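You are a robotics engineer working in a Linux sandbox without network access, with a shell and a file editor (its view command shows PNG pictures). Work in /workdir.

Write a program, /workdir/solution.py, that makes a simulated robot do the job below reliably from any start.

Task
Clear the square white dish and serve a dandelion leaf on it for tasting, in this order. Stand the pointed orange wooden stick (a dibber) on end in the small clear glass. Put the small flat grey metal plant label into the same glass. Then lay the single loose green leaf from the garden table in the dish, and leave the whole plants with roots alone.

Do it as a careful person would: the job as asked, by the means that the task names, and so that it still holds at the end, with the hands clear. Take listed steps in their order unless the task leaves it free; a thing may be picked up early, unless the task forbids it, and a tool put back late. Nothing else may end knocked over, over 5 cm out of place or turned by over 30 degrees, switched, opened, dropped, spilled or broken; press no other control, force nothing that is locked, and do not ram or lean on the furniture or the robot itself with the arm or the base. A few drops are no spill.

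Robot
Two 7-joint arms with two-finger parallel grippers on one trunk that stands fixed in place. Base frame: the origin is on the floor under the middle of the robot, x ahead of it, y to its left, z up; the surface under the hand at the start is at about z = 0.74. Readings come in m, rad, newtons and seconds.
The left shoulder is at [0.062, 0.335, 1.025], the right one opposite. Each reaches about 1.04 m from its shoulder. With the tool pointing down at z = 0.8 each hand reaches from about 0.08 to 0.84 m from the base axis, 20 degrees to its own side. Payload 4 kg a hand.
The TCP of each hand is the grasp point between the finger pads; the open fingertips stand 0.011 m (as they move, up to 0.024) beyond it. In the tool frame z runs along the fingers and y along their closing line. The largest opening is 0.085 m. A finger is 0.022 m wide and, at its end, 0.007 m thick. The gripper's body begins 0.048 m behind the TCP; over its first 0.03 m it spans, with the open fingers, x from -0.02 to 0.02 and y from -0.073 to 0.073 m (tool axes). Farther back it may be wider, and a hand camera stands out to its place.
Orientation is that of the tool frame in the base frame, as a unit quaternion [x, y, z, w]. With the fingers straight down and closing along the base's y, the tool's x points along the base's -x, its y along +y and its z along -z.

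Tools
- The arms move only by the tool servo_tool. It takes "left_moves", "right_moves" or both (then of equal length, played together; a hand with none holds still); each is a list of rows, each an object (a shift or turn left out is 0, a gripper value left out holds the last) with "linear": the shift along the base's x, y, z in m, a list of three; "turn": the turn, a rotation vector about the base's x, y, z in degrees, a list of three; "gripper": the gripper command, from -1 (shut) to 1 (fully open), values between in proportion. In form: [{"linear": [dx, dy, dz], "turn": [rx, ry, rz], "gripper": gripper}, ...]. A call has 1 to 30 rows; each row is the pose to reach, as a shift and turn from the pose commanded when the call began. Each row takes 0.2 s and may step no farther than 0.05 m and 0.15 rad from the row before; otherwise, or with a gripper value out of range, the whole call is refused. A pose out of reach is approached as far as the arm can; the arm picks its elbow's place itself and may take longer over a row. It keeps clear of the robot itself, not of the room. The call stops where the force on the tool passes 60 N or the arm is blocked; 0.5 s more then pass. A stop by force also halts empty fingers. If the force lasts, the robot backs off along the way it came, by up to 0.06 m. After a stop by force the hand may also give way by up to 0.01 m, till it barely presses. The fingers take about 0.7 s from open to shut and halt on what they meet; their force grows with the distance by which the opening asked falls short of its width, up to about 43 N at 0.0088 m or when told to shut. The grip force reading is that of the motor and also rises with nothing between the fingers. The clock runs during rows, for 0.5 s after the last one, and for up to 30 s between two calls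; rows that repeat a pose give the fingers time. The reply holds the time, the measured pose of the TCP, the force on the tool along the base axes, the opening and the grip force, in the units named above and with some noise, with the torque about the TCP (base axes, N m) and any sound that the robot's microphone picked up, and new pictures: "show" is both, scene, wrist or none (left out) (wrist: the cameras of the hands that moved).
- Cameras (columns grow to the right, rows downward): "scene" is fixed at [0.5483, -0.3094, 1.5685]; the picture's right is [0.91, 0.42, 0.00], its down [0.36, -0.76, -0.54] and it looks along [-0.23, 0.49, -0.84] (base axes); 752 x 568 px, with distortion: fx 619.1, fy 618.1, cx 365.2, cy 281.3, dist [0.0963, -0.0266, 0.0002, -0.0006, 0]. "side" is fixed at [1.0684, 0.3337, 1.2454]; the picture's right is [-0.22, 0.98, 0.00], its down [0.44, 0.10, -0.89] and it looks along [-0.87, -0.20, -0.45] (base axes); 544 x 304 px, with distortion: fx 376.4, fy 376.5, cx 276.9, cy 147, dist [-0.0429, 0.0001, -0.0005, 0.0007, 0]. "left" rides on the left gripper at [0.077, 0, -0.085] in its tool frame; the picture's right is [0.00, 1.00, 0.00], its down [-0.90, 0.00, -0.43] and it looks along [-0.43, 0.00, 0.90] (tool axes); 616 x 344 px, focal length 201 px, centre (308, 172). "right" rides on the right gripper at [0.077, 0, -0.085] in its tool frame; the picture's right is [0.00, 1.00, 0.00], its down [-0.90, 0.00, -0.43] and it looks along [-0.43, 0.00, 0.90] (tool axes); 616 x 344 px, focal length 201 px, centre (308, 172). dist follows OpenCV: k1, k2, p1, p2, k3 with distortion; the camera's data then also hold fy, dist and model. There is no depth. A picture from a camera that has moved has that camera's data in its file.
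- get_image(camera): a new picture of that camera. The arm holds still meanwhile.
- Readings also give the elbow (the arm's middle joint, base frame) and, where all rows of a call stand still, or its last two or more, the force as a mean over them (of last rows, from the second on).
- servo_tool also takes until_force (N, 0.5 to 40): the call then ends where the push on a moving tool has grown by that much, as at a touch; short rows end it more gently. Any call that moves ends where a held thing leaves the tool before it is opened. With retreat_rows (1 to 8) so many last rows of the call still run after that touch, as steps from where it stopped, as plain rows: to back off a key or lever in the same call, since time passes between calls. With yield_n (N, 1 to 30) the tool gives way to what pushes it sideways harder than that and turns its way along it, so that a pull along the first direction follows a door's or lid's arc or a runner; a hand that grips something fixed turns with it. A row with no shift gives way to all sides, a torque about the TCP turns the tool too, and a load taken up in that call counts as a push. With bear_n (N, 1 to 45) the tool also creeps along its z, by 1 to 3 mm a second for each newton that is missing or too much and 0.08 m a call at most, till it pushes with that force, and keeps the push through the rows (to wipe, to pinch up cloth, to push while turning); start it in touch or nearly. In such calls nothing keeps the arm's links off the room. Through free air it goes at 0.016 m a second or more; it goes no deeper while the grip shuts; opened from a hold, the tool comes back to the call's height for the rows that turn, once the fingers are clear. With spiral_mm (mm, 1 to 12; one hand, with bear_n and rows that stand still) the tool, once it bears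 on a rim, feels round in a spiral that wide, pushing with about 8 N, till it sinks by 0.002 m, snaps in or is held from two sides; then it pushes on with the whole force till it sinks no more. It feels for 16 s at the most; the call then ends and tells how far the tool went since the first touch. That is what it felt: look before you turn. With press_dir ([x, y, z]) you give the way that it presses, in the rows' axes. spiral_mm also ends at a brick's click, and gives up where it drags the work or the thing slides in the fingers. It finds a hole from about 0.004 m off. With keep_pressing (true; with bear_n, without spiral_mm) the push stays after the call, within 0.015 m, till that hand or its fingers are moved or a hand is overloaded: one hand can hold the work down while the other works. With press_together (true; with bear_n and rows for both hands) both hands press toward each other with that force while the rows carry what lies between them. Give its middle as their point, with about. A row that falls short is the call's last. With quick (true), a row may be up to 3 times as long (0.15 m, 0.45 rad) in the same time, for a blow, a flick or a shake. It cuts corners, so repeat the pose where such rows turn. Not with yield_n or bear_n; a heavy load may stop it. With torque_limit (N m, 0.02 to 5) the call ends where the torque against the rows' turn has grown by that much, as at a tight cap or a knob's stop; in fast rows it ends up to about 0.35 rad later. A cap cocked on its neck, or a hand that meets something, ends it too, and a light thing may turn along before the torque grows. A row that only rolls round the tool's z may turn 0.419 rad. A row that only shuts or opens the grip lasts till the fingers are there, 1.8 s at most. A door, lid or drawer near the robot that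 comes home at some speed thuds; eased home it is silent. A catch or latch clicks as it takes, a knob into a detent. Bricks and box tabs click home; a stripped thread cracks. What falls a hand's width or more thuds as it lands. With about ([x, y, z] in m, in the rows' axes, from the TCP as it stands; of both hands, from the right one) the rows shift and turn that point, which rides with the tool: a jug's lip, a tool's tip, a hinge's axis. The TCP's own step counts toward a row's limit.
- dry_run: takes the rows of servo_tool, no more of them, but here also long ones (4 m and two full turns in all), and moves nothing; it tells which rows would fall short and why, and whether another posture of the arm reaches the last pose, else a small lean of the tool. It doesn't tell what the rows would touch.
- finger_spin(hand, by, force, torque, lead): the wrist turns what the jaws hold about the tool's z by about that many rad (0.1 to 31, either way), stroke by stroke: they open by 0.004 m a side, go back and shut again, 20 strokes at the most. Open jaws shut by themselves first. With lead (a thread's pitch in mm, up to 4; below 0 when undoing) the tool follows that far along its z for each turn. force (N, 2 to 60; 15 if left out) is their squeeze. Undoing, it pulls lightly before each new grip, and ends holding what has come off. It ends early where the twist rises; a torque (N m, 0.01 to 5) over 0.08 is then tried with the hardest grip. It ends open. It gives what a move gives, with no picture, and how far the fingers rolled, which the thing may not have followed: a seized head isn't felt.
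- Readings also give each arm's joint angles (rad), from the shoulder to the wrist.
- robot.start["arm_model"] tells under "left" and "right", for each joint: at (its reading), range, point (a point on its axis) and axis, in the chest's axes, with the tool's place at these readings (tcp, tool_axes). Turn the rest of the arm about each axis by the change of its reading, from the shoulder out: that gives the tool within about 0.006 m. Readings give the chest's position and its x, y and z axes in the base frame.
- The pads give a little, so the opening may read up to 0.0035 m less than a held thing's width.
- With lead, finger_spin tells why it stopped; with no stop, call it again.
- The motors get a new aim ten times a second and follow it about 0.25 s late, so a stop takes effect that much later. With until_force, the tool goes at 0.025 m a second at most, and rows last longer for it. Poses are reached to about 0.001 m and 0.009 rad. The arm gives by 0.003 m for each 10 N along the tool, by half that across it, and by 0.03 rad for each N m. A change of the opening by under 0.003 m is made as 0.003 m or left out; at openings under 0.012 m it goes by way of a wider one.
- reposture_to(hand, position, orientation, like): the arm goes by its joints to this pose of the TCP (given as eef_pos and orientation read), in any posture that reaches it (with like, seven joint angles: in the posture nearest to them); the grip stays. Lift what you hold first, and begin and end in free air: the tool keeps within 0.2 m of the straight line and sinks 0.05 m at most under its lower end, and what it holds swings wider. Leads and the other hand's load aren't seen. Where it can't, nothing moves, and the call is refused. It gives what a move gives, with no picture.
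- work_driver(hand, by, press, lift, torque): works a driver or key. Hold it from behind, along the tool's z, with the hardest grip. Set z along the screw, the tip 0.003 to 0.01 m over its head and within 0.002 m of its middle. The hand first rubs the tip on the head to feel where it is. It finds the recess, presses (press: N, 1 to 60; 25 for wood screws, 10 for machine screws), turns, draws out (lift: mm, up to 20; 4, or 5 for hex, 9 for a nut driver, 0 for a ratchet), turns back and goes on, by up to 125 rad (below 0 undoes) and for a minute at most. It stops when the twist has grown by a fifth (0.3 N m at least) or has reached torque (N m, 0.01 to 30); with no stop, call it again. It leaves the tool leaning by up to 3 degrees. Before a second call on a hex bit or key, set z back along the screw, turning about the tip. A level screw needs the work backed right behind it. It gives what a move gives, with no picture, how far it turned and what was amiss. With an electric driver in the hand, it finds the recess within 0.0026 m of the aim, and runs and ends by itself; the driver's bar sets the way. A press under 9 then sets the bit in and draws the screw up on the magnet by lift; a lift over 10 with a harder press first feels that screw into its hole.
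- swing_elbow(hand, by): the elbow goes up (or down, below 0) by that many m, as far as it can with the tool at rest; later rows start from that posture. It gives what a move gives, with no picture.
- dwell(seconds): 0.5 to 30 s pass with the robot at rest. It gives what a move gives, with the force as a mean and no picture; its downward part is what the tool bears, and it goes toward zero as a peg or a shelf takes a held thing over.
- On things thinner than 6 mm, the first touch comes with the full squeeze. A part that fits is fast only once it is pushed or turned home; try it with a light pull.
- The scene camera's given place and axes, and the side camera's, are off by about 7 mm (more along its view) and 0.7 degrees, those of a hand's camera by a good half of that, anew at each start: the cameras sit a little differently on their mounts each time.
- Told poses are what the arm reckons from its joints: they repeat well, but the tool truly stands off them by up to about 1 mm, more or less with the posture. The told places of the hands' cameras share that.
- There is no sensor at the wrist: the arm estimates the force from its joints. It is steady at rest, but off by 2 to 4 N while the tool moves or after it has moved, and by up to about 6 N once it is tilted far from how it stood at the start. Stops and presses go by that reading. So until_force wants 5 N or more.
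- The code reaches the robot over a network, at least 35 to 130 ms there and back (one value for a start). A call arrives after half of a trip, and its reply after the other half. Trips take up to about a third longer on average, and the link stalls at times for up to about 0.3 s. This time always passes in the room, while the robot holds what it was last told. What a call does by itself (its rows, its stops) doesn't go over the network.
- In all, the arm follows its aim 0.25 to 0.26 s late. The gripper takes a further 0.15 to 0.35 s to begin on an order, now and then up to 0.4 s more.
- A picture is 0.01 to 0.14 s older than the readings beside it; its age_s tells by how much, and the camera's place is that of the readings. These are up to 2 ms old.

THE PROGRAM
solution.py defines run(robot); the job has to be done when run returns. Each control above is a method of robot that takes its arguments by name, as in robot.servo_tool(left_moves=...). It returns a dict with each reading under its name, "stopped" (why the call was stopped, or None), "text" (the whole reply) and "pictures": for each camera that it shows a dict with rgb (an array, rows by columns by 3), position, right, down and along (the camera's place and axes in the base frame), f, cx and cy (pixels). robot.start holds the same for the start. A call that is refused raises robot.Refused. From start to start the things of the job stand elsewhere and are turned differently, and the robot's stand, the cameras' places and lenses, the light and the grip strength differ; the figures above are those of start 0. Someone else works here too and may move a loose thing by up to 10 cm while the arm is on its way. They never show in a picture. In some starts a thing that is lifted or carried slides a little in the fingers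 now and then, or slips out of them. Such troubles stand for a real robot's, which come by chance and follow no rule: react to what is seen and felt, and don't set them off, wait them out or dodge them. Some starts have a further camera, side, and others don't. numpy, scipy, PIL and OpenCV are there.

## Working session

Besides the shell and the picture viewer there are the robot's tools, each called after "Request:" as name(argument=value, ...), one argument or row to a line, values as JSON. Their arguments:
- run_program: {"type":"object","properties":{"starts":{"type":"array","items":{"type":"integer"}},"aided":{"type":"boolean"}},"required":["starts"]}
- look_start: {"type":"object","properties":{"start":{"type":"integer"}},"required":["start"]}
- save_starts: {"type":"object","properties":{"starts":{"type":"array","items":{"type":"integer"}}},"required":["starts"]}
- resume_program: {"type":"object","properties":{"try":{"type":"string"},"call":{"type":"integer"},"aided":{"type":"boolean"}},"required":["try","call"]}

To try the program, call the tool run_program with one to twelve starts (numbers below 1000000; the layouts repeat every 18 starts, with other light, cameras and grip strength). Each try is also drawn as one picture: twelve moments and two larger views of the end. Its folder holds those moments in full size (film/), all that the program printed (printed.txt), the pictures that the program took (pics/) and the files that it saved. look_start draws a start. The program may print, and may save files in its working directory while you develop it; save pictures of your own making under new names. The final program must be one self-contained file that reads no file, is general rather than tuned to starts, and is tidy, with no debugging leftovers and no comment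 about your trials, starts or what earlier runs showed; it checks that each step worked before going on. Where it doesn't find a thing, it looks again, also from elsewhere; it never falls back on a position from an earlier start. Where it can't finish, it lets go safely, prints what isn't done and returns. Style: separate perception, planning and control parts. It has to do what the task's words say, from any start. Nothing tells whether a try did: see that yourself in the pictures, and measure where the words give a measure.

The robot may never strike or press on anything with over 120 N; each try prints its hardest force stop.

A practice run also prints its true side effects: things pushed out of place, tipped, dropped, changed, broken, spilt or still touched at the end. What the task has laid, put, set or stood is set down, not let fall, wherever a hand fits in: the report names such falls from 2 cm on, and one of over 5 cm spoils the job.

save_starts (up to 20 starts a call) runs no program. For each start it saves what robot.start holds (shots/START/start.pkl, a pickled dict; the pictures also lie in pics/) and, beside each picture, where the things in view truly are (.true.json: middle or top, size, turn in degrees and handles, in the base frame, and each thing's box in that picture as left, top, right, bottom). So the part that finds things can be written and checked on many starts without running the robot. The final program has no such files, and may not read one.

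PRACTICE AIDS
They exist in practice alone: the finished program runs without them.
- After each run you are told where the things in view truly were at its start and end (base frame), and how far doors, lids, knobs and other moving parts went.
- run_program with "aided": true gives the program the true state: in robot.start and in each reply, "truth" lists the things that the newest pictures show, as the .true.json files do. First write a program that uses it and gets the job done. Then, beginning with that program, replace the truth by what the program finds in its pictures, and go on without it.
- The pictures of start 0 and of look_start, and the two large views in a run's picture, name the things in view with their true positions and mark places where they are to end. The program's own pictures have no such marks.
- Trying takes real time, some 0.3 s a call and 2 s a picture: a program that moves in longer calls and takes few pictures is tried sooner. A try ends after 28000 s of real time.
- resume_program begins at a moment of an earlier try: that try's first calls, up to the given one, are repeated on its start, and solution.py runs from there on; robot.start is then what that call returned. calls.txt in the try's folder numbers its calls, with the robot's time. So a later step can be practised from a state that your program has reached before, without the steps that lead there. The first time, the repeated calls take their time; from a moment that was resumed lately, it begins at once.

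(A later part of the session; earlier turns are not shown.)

View /workdir/v/sc0.png

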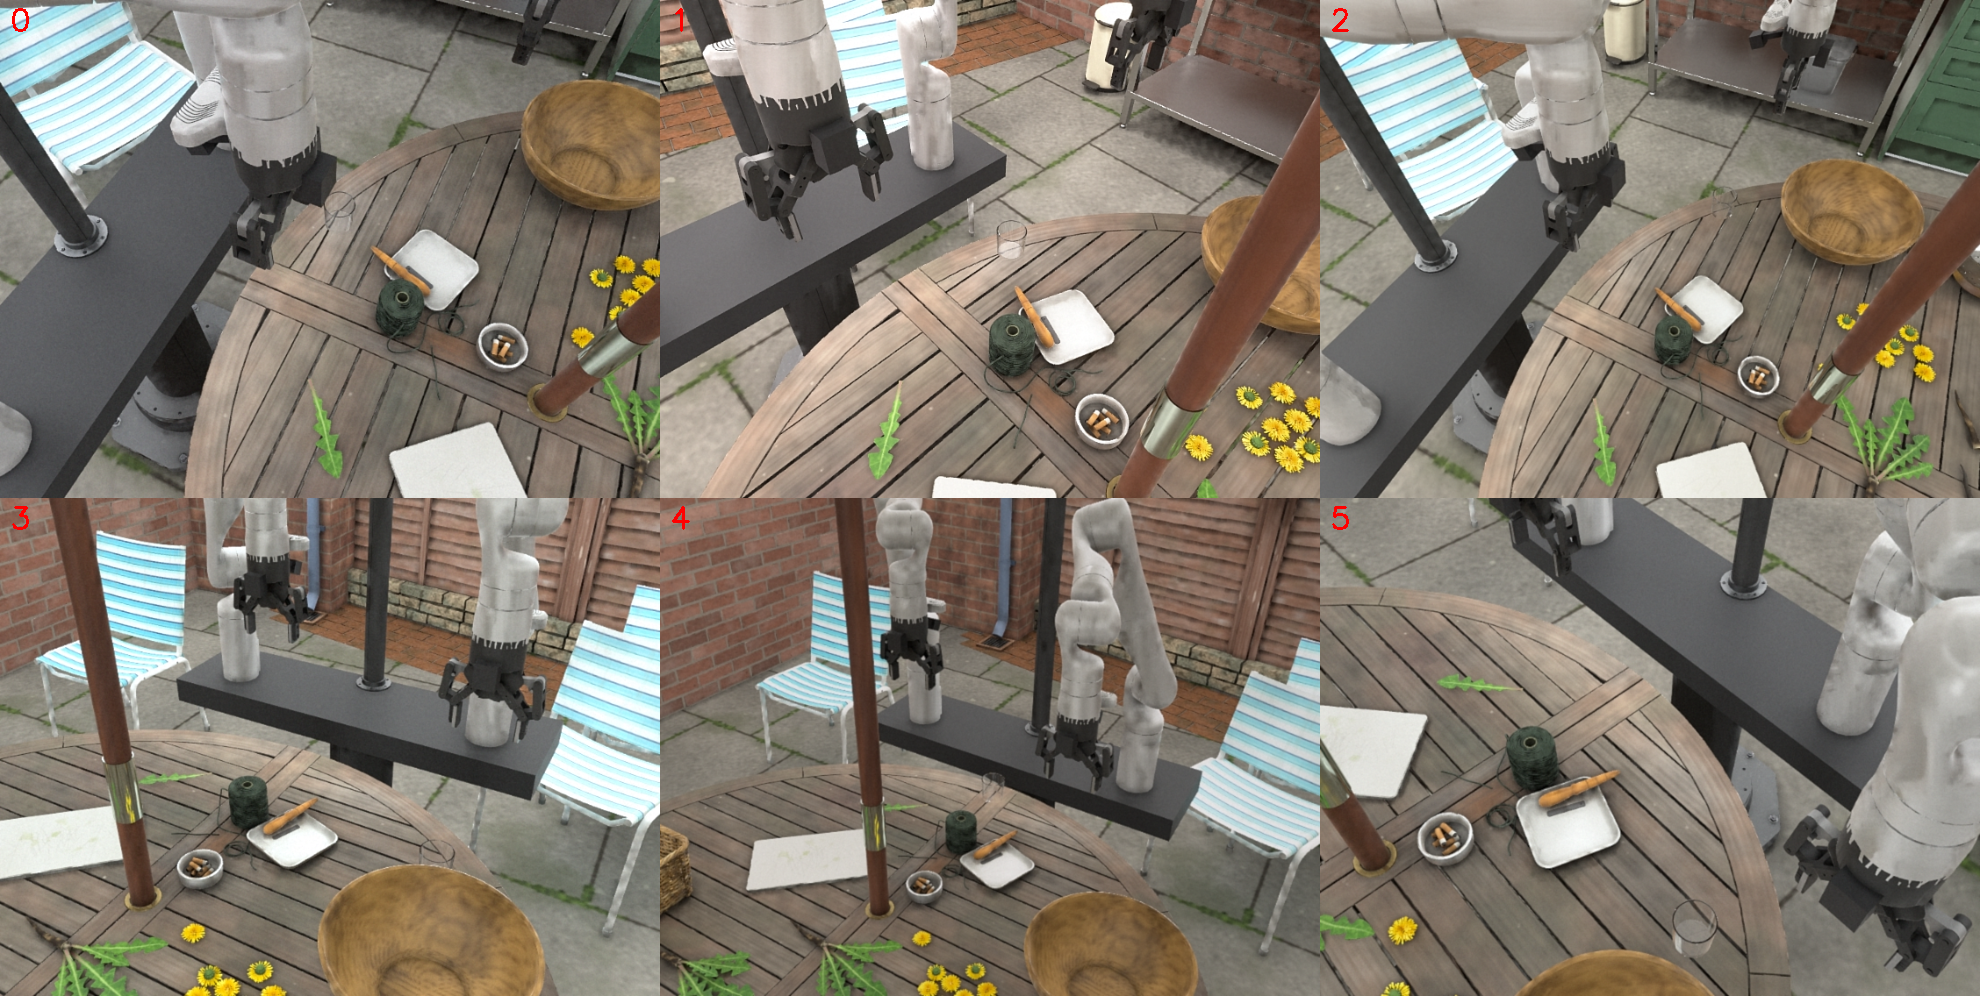

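View /workdir/v/sc1.png

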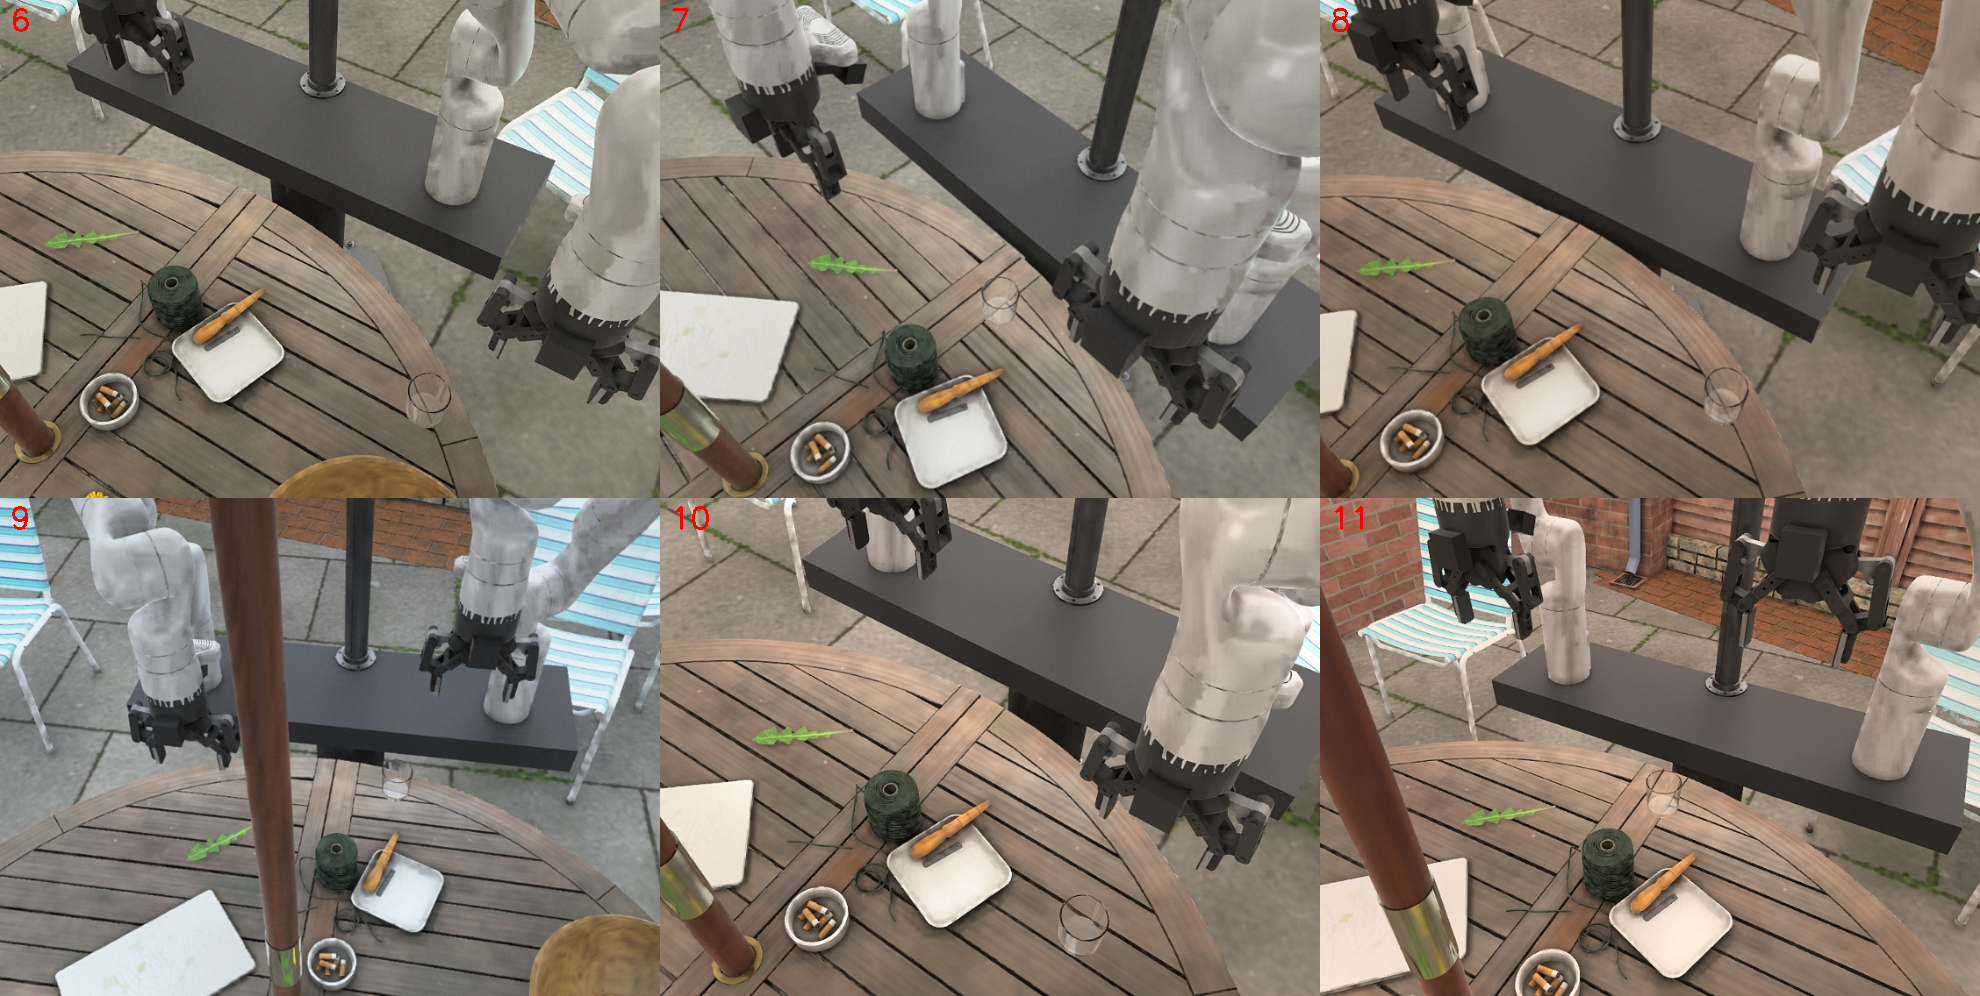

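View /workdir/v/sc2.png

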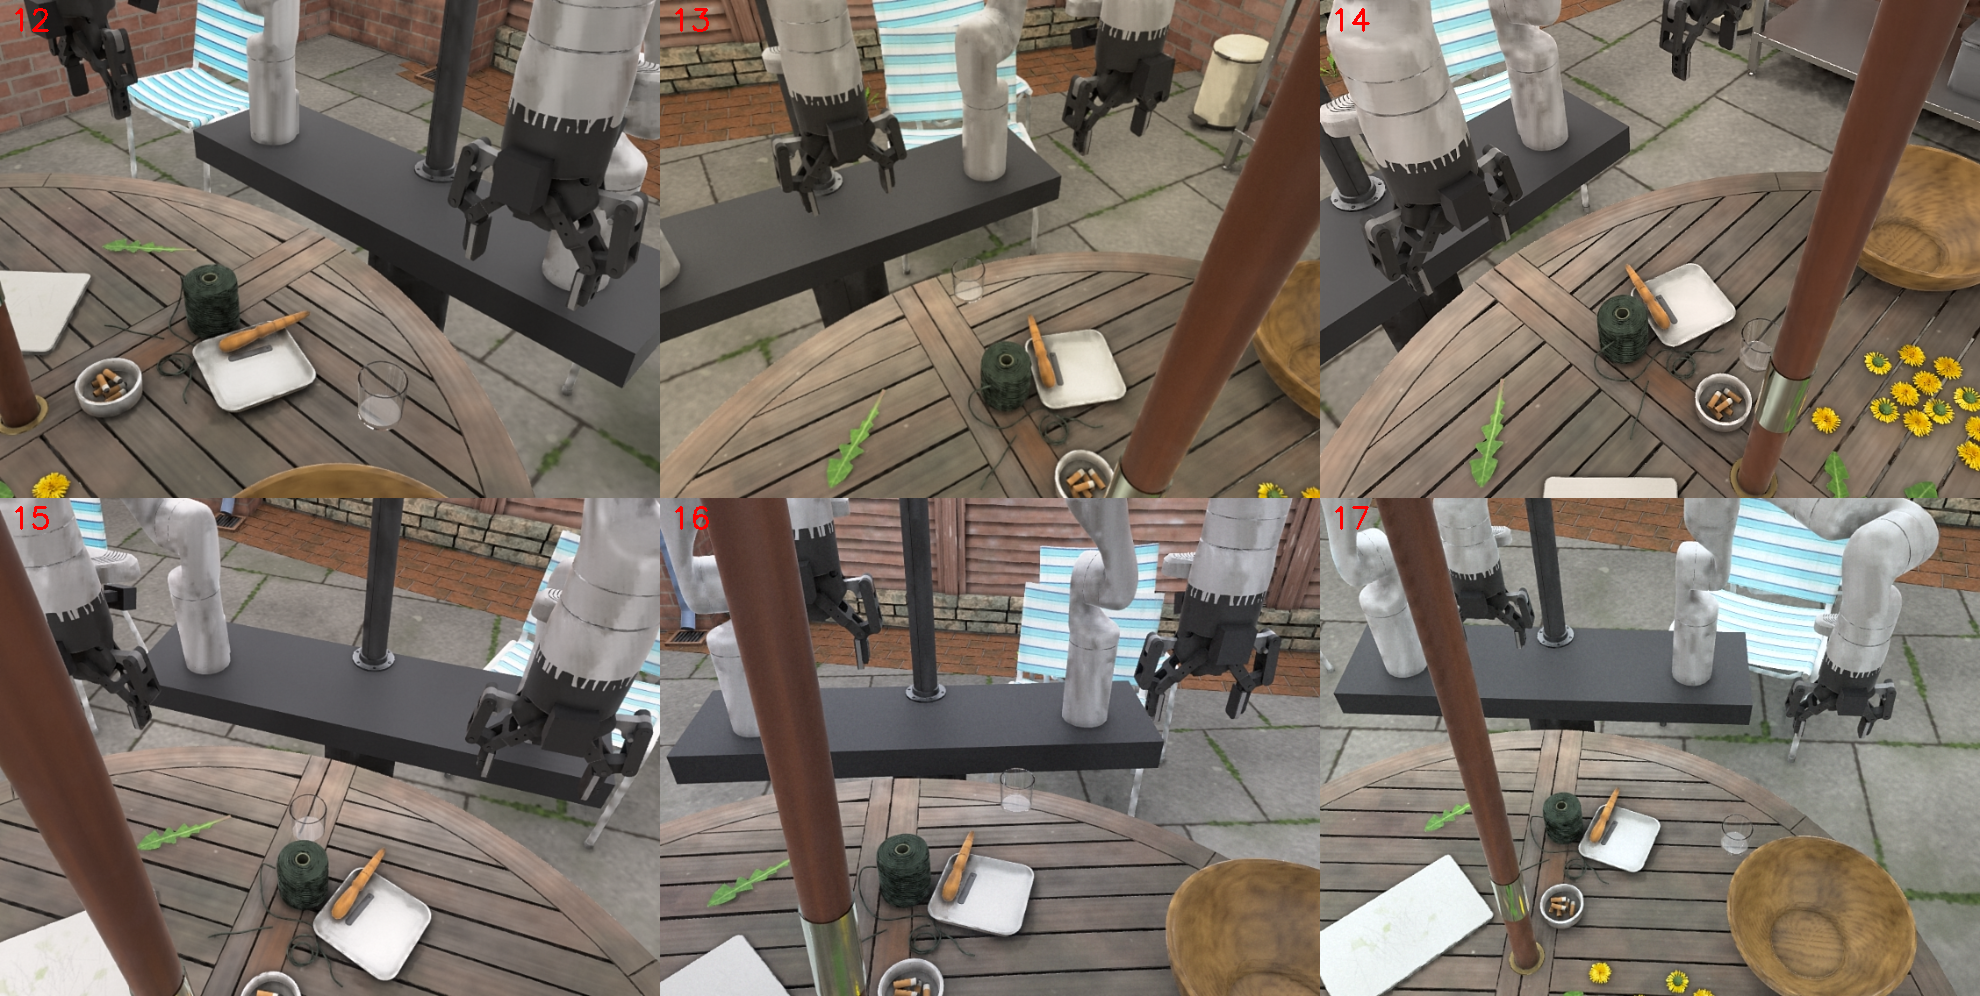

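```bash
cd /workdir; cat > lib0.py <<'E'
import json,glob,pickle,numpy as np,cv2
def load(s):
    d=pickle.load(open(f'shots/{s}/start.pkl','rb'))
    T={}
    for f in glob.glob(f'shots/{s}/pics/*.true.json'):
        for t in json.load(open(f))['things']:
            k=t['name']+('*' if 'top' in t else '')
            T.setdefault(k,t)
    return d,T
def proj(p,X):
    X=np.atleast_2d(X)-p['position']
    z=X@p['along'];x=X@p['right']/z;y=X@p['down']/z
    if 'dist' in p:
        k1,k2,p1,p2,k3=p['dist'];r2=x*x+y*y;g=1+k1*r2+k2*r2*r2+k3*r2**3
        x,y=x*g+2*p1*x*y+p2*(r2+2*x*x),y*g+p1*(r2+2*y*y)+2*p2*x*y
    return np.c_[p['f']*x+p['cx'],p.get('fy',p['f'])*y+p['cy']]
def crop(p,X,h,z):
    u,v=proj(p,X)[0]
    M=np.array([[z,0,z*(h-u)],[0,z,z*(h-v)]])
    return cv2.warpAffine(p['rgb'][:,:,::-1].copy(),M,(2*h*z,2*h*z),flags=cv2.INTER_CUBIC)
E
python3 -c "
from lib0 import *
ims=[]
for s in (7,10,11,12,15,16):
    d,T=load(s); ims.append(crop(d['pictures']['scene'],T['wooden dibber']['centre'],80,4))
cv2.imwrite('v/a.png',np.vstack([np.hstack(ims[:3]),np.hstack(ims[3:])]))
for s in range(18):
    d,T=load(s); print(s,[ (k,v.get('centre',v.get('top'))) for k,v in T.items() if k in('small glass*','ashtray','chopping board','wooden salad bowl')], d['pictures']['side']['position'])
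"
```

```text
0 [('small glass*', [0.343, 0.22, 0.749]), ('wooden salad bowl', [0.715, 0.51, 0.795])] [1.0684 0.3337 1.2454]
1 [('small glass*', [0.39, 0.251, 0.749]), ('wooden salad bowl', [0.765, 0.51, 0.795])] [1.1143 0.4316 1.1857]
2 [('small glass*', [0.461, 0.417, 0.749]), ('wooden salad bowl', [0.715, 0.46, 0.795])] [0.0883 1.2881 1.2499]
3 [('small glass*', [0.54, 0.392, 0.749]), ('wooden salad bowl', [0.765, 0.46, 0.795])] [ 1.1173 -0.3154  1.1439]
4 [('small glass*', [0.313, 0.055, 0.749]), ('wooden salad bowl', [0.715, 0.51, 0.795]), ('ashtray', [0.67, 0.102, 0.753])] [0.719  0.7543 1.1029]
5 [('small glass*', [0.514, 0.43, 0.749]), ('wooden salad bowl', [0.715, 0.51, 0.795])] [0.0099 1.3125 1.1886]
6 [('small glass*', [0.46, 0.468, 0.749]), ('wooden salad bowl', [0.715, 0.51, 0.795])] [0.0516 0.9196 1.249 ]
7 [('small glass*', [0.3, 0.101, 0.749]), ('chopping board', [0.664, -0.161, 0.744])] [0.8804 1.038  1.1995]
8 [('small glass*', [0.363, 0.408, 0.749])] [0.08   0.9635 1.1444]
9 [('small glass*', [0.312, 0.121, 0.749]), ('chopping board', [0.714, -0.211, 0.744])] [0.3809 0.7266 1.2269]
10 [('small glass*', [0.507, 0.319, 0.749]), ('wooden salad bowl', [0.715, 0.46, 0.795])] [ 1.0721 -0.2874  1.1409]
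11 [('small glass*', [0.34, 0.04, 0.749]), ('chopping board', [0.714, -0.21, 0.744])] [0.312  0.7543 1.11  ]
12 [('small glass*', [0.47, 0.297, 0.749]), ('wooden salad bowl', [0.715, 0.46, 0.795]), ('chopping board', [0.714, -0.21, 0.744])] [-0.0035  0.7795  1.1468]
13 [('small glass*', [0.363, 0.129, 0.749]), ('ashtray', [0.72, 0.102, 0.753])] [1.0224 0.4461 1.1497]
14 [('small glass*', [0.661, 0.196, 0.749]), ('chopping board', [0.714, -0.161, 0.744])] [1.0452 0.4462 1.2264]
15 [('small glass*', [0.41, 0.011, 0.749]), ('chopping board', [0.714, -0.21, 0.744]), ('wooden salad bowl', [0.715, 0.46, 0.795])] [0.2522 0.7462 1.1439]
16 [('small glass*', [0.338, 0.158, 0.749]), ('wooden salad bowl', [0.715, 0.41, 0.795])] [-0.0244  0.7275  1.21  ]
17 [('small glass*', [0.527, 0.403, 0.749]), ('wooden salad bowl', [0.715, 0.51, 0.795])] [ 0.8922 -0.4394  1.1859]
```

View /workdir/v/a.png

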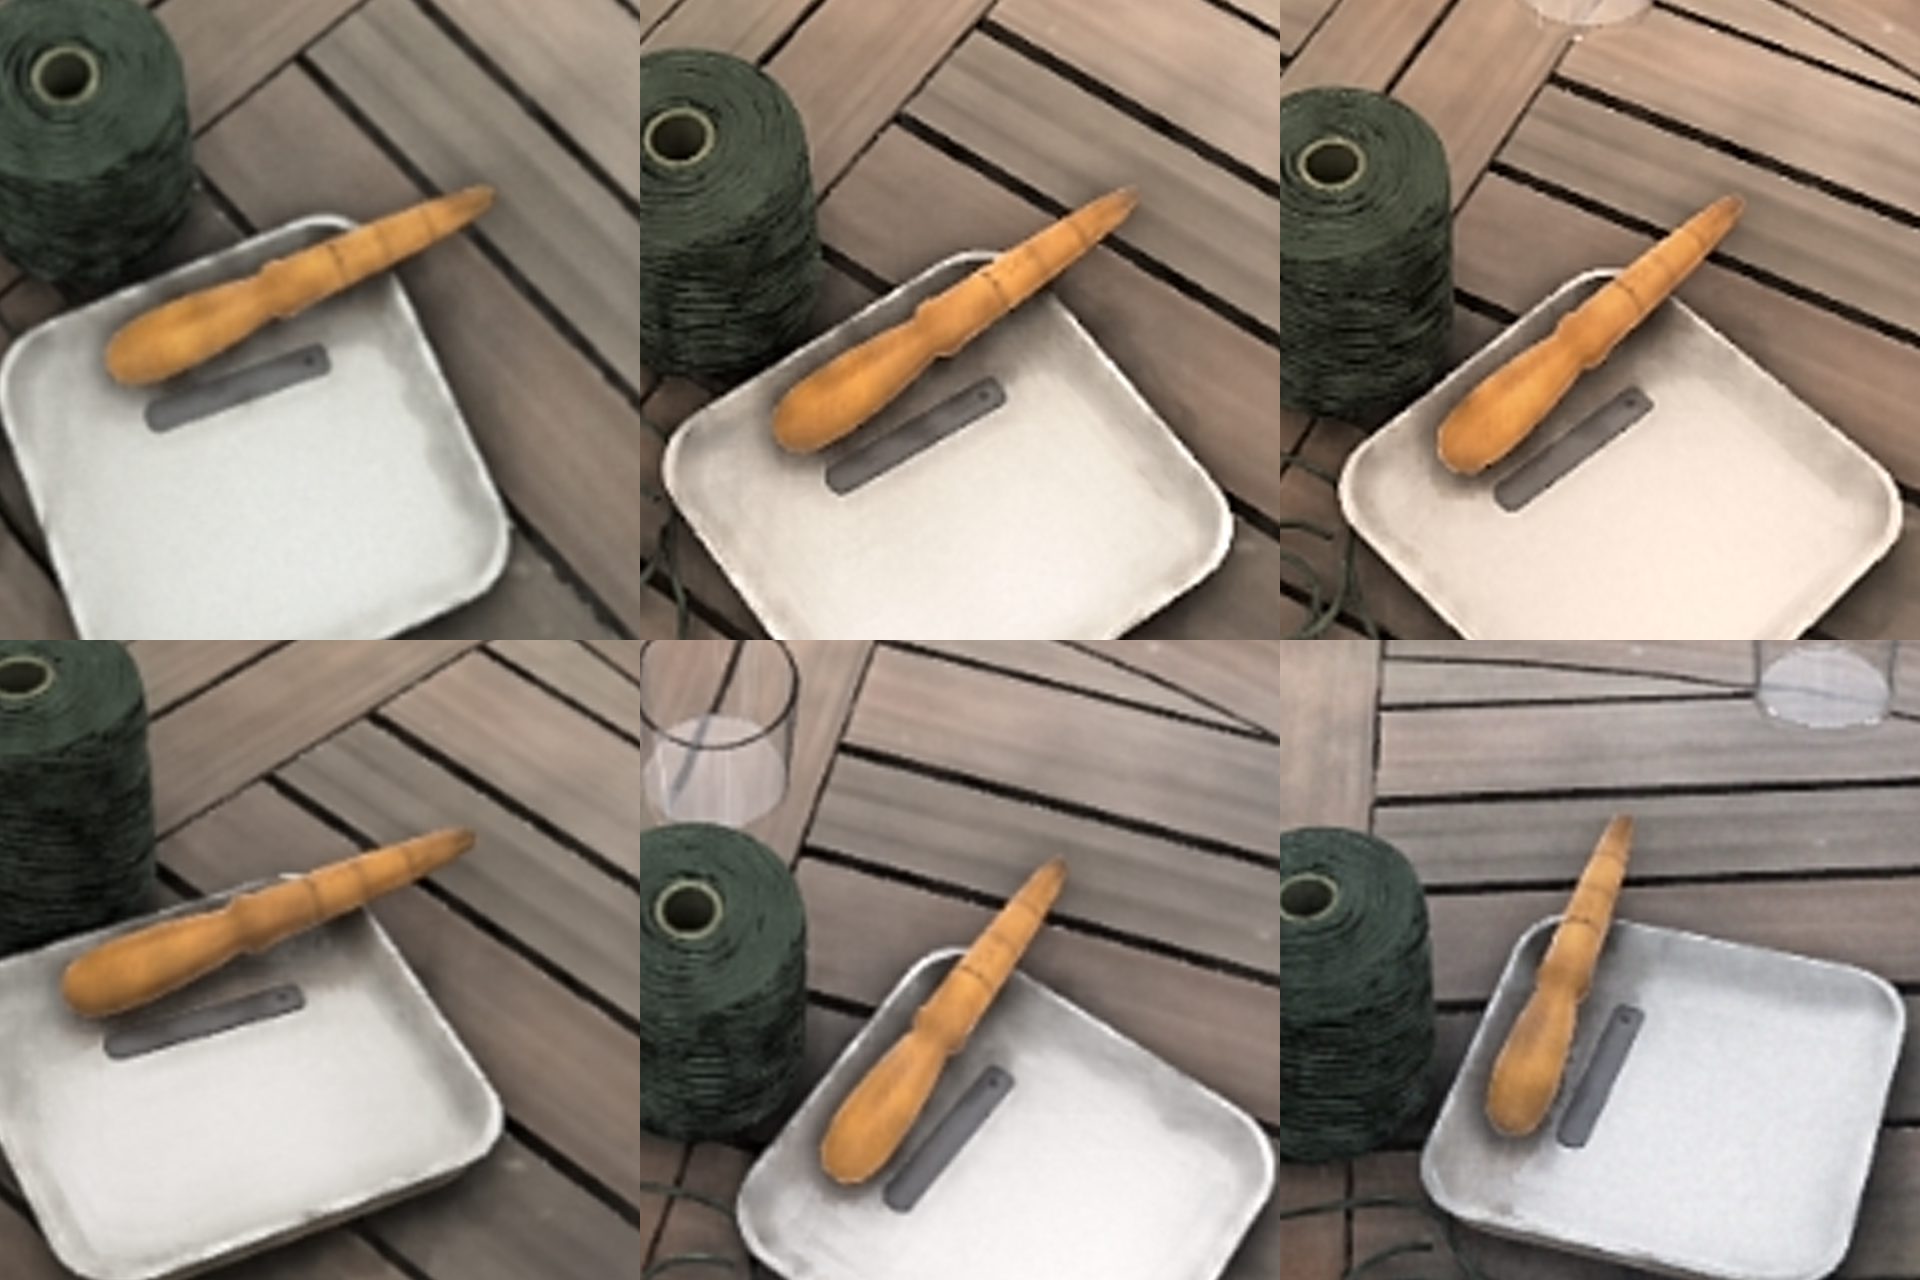

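```bash
cd /workdir; python3 -c "
from lib0 import *
ims=[]
for s,c in ((11,'left'),(15,'left'),(14,'left'),(7,'right')):
    d,T=load(s); ims.append(cv2.resize(d['pictures'][c]['rgb'][:,:,::-1],None,fx=1.5,fy=1.5,interpolation=cv2.INTER_CUBIC))
cv2.imwrite('v/a.png',np.vstack([np.hstack(ims[:2]),np.hstack(ims[2:])]))
"
```

```text
(no output)
```

View /workdir/v/a.png

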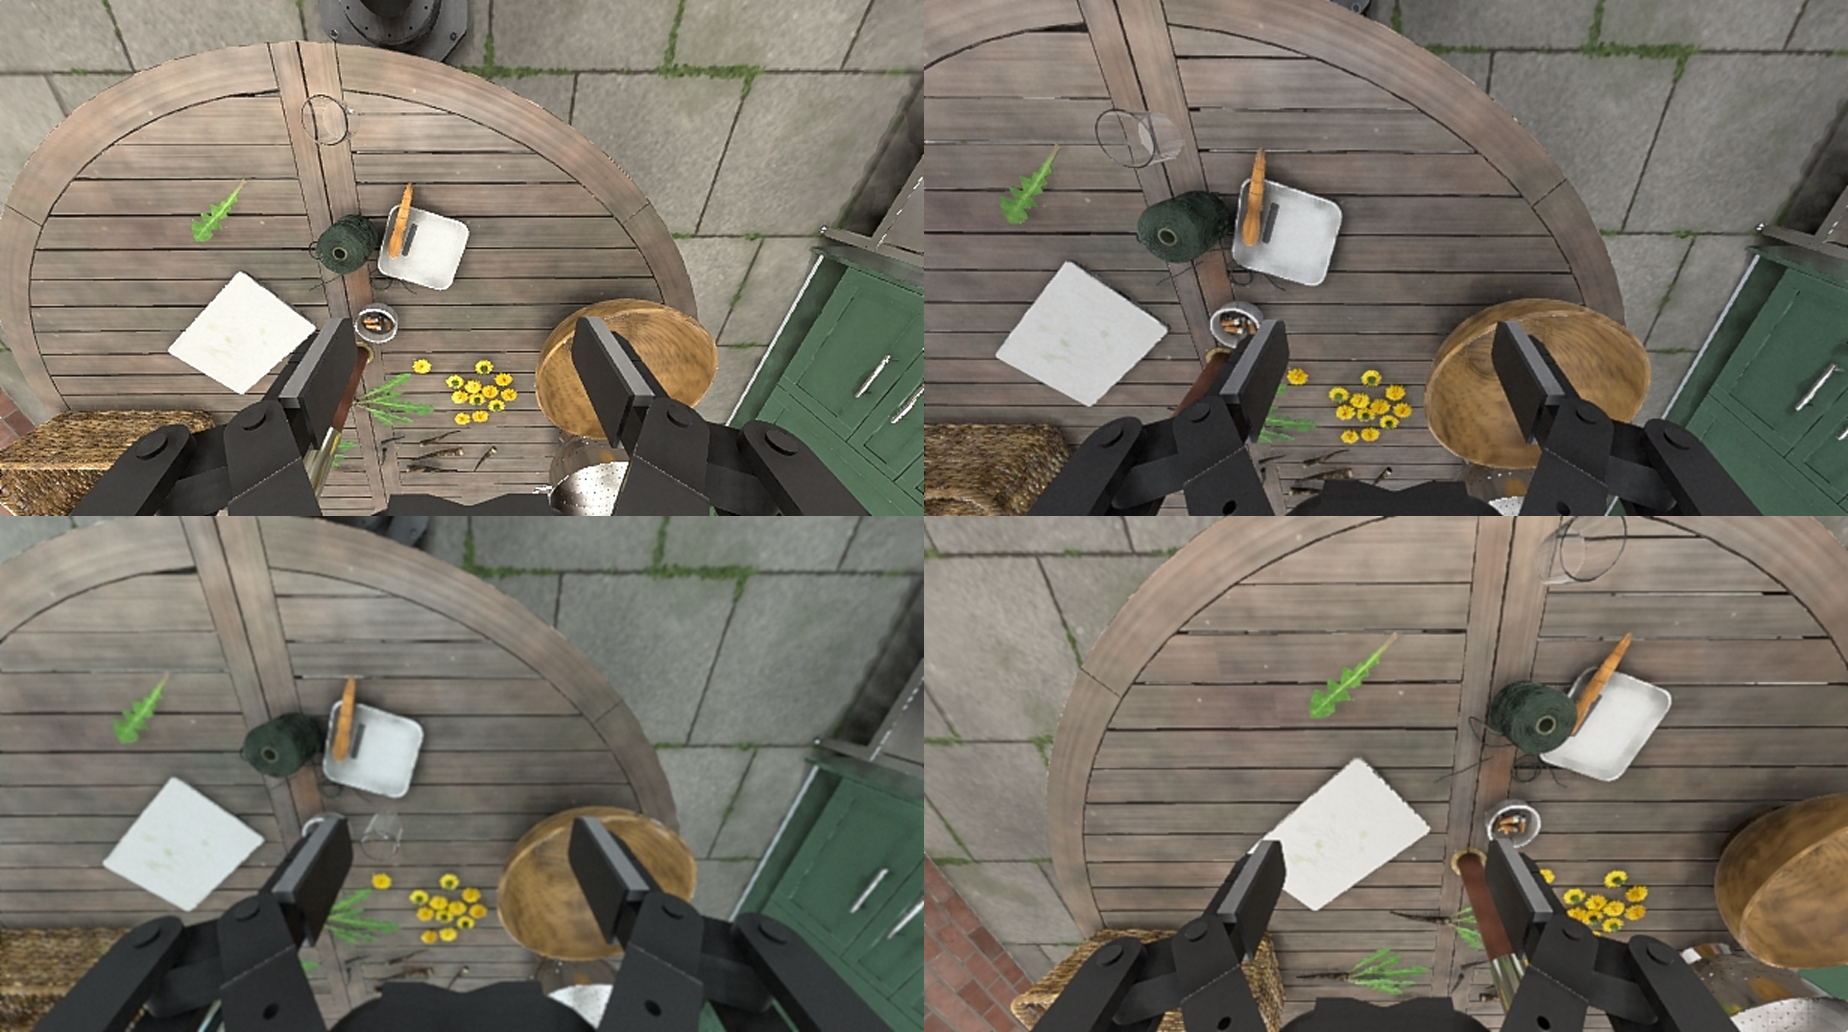

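```bash
cd /workdir; cat > explib.py <<'E'
import numpy as np, pickle, math
from scipy.spatial.transform import Rotation as Rot
LOG=[]
def truth(r,name,top=False):
    for t in r.get('truth',[]) if isinstance(r.get('truth'),list) else r.get('truth',{}).get('things',[]):
        if t['name']==name and ('top' in t)==top: return t
def tool(yaw,tilt=0):
    """yaw: heading of the way the camera looks; tilt>0 points the fingers that way"""
    return (Rot.from_euler('z',yaw,degrees=True)*Rot.from_euler('y',180-tilt,degrees=True)).as_matrix()
class Arm:
    def __init__(s,robot,side):
        s.robot=robot;s.side=side;s.take(robot.start)
    def take(s,r):
        s.r=r;s.p=np.array(r[s.side+'_eef_pos']);s.R=Rot.from_quat(r[s.side+'_orientation']).as_matrix()
        s.w=r[s.side+'_width'];s.q=r[s.side+'_joint angles'];s.F=np.array(r[s.side+'_contact_force'])
        LOG.append(r);return r
    def rows(s,p,R,step=0.04,rstep=0.13,g=None):
        d=np.array(p)-s.p;rv=Rot.from_matrix(R@s.R.T).as_rotvec()
        n=max(1,math.ceil(max(np.linalg.norm(d)/step,np.linalg.norm(rv)/rstep)))
        out=[dict(linear=(d*i/n).tolist(),turn=np.degrees(rv*i/n).tolist()) for i in range(1,n+1)]
        if g is not None:
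            for o in out:o['gripper']=g
        return out
    def move(s,p,R=None,step=0.04,rstep=0.13,w=None,show=None,**k):
        R=s.R if R is None else R
        for it in range(10):
            rows=s.rows(p,R,step,rstep,None if w is None else w/0.0425-1)
            kk=dict(k)
            if show and len(rows)<=29: kk['show']=show; rows=rows+[rows[-1]]
            r=s.take(s.robot.servo_tool(**{s.side+'_moves':rows[:30]},**kk))
            if len(rows)<=30 or r['stopped']:break
        print(f"{r['time']:.1f} move",s.side,np.round(p,4),'->',s.p,'ang %.2f'%np.degrees(Rot.from_matrix(R@s.R.T).magnitude()),'w',s.w,'gf',r[s.side+'_grip_force'],'F',s.F,'q',s.q,r['stopped'])
        return r
    def grip(s,w,show=None,n=1):
        k={'show':show} if show else {}
        r=s.take(s.robot.servo_tool(**{s.side+'_moves':[{'gripper':w/0.0425-1}]*n},**k))
        print(f"{r['time']:.1f} grip",w,'->',s.w,r[s.side+'_grip_force'],s.p,s.F,r['stopped'])
        return r
def dump():
    pickle.dump(LOG,open('log.pkl','wb'))
E
cat > exp1.py <<'E'
def run(robot):
    try: go(robot)
    finally: dump()
def go(robot):
    L=Arm(robot,'left');Rr=Arm(robot,'right')
    print(type(robot.start['truth']), [a for a in dir(robot) if not a.startswith('_')])
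    r=Rr.move([0.30,-0.42,1.08]);print(r['text']);print(r.keys())
    L.take(r)
    r=robot.dry_run(left_moves=[dict(linear=[0,0,0],turn=[0,0,90])]);print(r)
    r=robot.dry_run(left_moves=[dict(linear=[0,-0.2,-0.2],turn=[0,-60,0]),dict(linear=[-0.2,-0.2,-0.2],turn=[0,60,0])]);print(r)
    for p,yaw,tilt in (([0.48,0.2,0.98],0,0),([0.46,0.2,0.90],0,-20),([0.48,0.2,0.90],-45,-10),([0.48,0.18,0.90],-90,0),([0.46,0.18,0.90],-135,-10),([0.42,0.18,0.90],-180,0),([0.42,0.18,0.90],-180,-30),([0.40,0.22,0.90],-90,0),([0.36,0.22,0.86],0,0)):
        r=L.move(p,tool(yaw,tilt),show='wrist')
    L.move([0.42,0.33,0.86],tool(0))
    for w in (0.06,0.04,0.03,0.02,0.01,0.0):
        r=L.grip(w,show='wrist')
    print(r['text'])
    for w in (0.0,0.02,0.04):
        L.grip(w)
        L.move([0.42,0.33,0.78])
        r=L.move([0.42,0.33,0.755],step=0.002,until_force=6)
        print(r['text'])
        L.take(robot.dwell(seconds=1));print(L.p,L.F)
        L.move([0.42,0.33,0.78])
    L.grip(0.025)
    L.move([0.42,0.33,0.77])
    for z in (0.767,0.766,0.765,0.764,0.763,0.762,0.761):
        L.move([0.42,0.33,z]);L.take(robot.dwell(seconds=0.5));print(L.p,L.F)
    L.move([0.42,0.33,0.9],show='both')
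E
cat explib.py exp1.py > solution.py
```

```text
(no output)
```

Request:
run_program(
  starts=[0],
  aided=true,
)

```text
start 0: the program ran to its end; ended at 69 s after 51 calls; force stops 0; side effects: none; picture: runs/002_start0/film.png
truly, at the start (base frame, m): wooden dibber middle [0.48, 0.162, 0.76], turned 161.0 degrees; small glass top [0.343, 0.22, 0.749], turned -33.0 degrees; zinc plant label middle [0.515, 0.171, 0.747], turned -22.0 degrees; dandelion leaf middle [0.47, -0.121, 0.741], its own corners [[0.418, -0.068, 0.741], [0.481, -0.165, 0.743], [0.514, -0.154, 0.743], [0.423, -0.064, 0.741]], 100% lying open; dish top [0.528, 0.191, 0.746], turned 71.0 degrees; wooden salad bowl middle [0.715, 0.51, 0.795], turned 90.0 degrees; twine spool middle [0.506, 0.086, 0.778], turned 90.0 degrees; twine end middle [0.552, 0.082, 0.752]; square dish middle [0.527, 0.191, 0.749], turned 71.0 degrees; small glass middle [0.343, 0.22, 0.769], turned -33.0 degrees; short twine middle [0.591, 0.027, 0.741]; dandelion flower middle [0.788, 0.298, 0.748], turned 124.0 degrees; dandelion flower middle [0.816, 0.338, 0.748], turned 113.0 degrees; twine coil middle [0.592, 0.114, 0.742]; cigarette stub middle [0.661, 0.096, 0.76], turned 98.0 degrees
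truly, at the end (base frame, m): wooden dibber middle [0.48, 0.162, 0.76], turned 161.0 degrees; small glass top [0.343, 0.22, 0.749], turned -33.0 degrees; zinc plant label middle [0.515, 0.171, 0.747], turned -22.0 degrees; dandelion leaf middle [0.47, -0.121, 0.741], its own corners [[0.418, -0.068, 0.741], [0.481, -0.165, 0.743], [0.514, -0.154, 0.743], [0.423, -0.064, 0.741]], 100% lying open; dish top [0.528, 0.191, 0.746], turned 71.0 degrees; small glass middle [0.343, 0.22, 0.769], turned -33.0 degrees; square dish middle [0.527, 0.191, 0.749], turned 71.0 degrees; twine spool middle [0.506, 0.086, 0.778], turned 90.0 degrees; twine end middle [0.552, 0.082, 0.752]; twine coil middle [0.592, 0.114, 0.742]; cigarette stub middle [0.672, 0.119, 0.753], turned -178.0 degrees; wooden salad bowl middle [0.715, 0.51, 0.795], turned 90.0 degrees; cigarette stub middle [0.667, 0.108, 0.753], turned 174.0 degrees; cigarette stub middle [0.661, 0.096, 0.76], turned 98.0 degrees; ashtray middle [0.67, 0.102, 0.753], turned 90.0 degrees; cigarette stub middle [0.675, 0.098, 0.76], turned 78.0 degrees
09, 0.14]
right_width: 0.0853
right_grip_force: 0.1
right_joint angles: [0.983, -0.353, 0.965, 1.89, 0.29, 1.461, 3.06]
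right_elbow: [-0.0109, -0.451, 1.4221]
left joints allow a turn about the tool's z of: [6.283, -1.047]
chest position: [0.0, -0.0001, 1.0247]
chest axes: [[1.0, 0.0, 0.0], [0.0, 1.0, 0.0], [0.0, 0.0, 1.0]]
stopped in row 11 (left hand): the force on the tool changed by as much as was asked; the commanded pose now lies on the row's line, as far along as the tool got
[0.4203 0.3307 0.7627] [-0.4  1.1  3.4]
52.8 move left [0.42 0.33 0.78] -> [0.4201 0.3295 0.7798] ang 0.00 w 0.04 gf 0.0 F [ 0.1  0.1 -0.7] q [0.593, 0.728, 0.866, 2.161, -0.93, 0.689, -2.215] None
53.9 grip 0.025 -> 0.0248 0.1 [0.4201 0.3294 0.7798] [ 0.1  0.  -0.6] None
54.6 move left [0.42 0.33 0.77] -> [0.42   0.3304 0.7701] ang 0.00 w 0.0248 gf 0.1 F [0.  0.4 0.1] q [0.574, 0.747, 0.838, 2.164, -0.963, 0.668, -2.187] None
55.4 move left [0.42  0.33  0.767] -> [0.4198 0.3305 0.7669] ang 0.00 w 0.0248 gf 0.0 F [ 0.1 -0.8  0.8] q [0.567, 0.754, 0.829, 2.166, -0.976, 0.661, -2.178] None
[0.4199 0.3303 0.7672] [ 0.1 -0.9  0.8]
57.1 move left [0.42  0.33  0.766] -> [0.4204 0.3294 0.7661] ang 0.00 w 0.0248 gf 0.1 F [-0.3 -1.1  0.7] q [0.569, 0.756, 0.827, 2.166, -0.977, 0.66, -2.178] None
[0.4204 0.3294 0.7662] [-0.3 -1.   0.7]
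58.9 move left [0.42  0.33  0.765] -> [0.4201 0.3303 0.7648] ang 0.00 w 0.0248 gf 0.2 F [-0.8 -1.2  1. ] q [0.564, 0.757, 0.822, 2.168, -0.983, 0.656, -2.173] None
[0.4201 0.3302 0.7647] [-0.8 -1.2  1. ]
60.7 move left [0.42  0.33  0.764] -> [0.4193 0.3296 0.7642] ang 0.00 w 0.0248 gf 0.0 F [ 0.4 -1.1  2.3] q [0.564, 0.757, 0.82, 2.169, -0.988, 0.653, -2.169] None
[0.4193 0.3296 0.7642] [ 0.6 -1.1  2.2]
62.5 move left [0.42  0.33  0.763] -> [0.4194 0.3297 0.7641] ang 0.11 w 0.0248 gf 0.0 F [-1.1 -1.7  4.6] q [0.564, 0.759, 0.82, 2.168, -0.986, 0.654, -2.171] None
[0.4194 0.3297 0.7641] [-1.1 -1.8  4.7]
64.3 move left [0.42  0.33  0.762] -> [0.4194 0.3299 0.764 ] ang 0.16 w 0.0252 gf 0.4 F [-3.7 -2.3 10. ] q [0.564, 0.761, 0.82, 2.168, -0.984, 0.656, -2.173] None
[0.4194 0.3299 0.764 ] [-3.6 -2.3 10.1]
66.0 move left [0.42  0.33  0.761] -> [0.4194 0.3301 0.7639] ang 0.11 w 0.0256 gf 1.8 F [-5.2 -2.6 18.3] q [0.56, 0.759, 0.819, 2.168, -0.986, 0.654, -2.169] None
[0.4194 0.3301 0.7639] [-5.1 -2.8 18.2]
68.6 move left [0.42 0.33 0.9 ] -> [0.4219 0.331  0.8936] ang 0.16 w 0.0248 gf 0.0 F [-0.9 -0.7 -0.4] q [0.799, 0.518, 1.14, 2.04, -0.59, 0.958, -2.492] None
```

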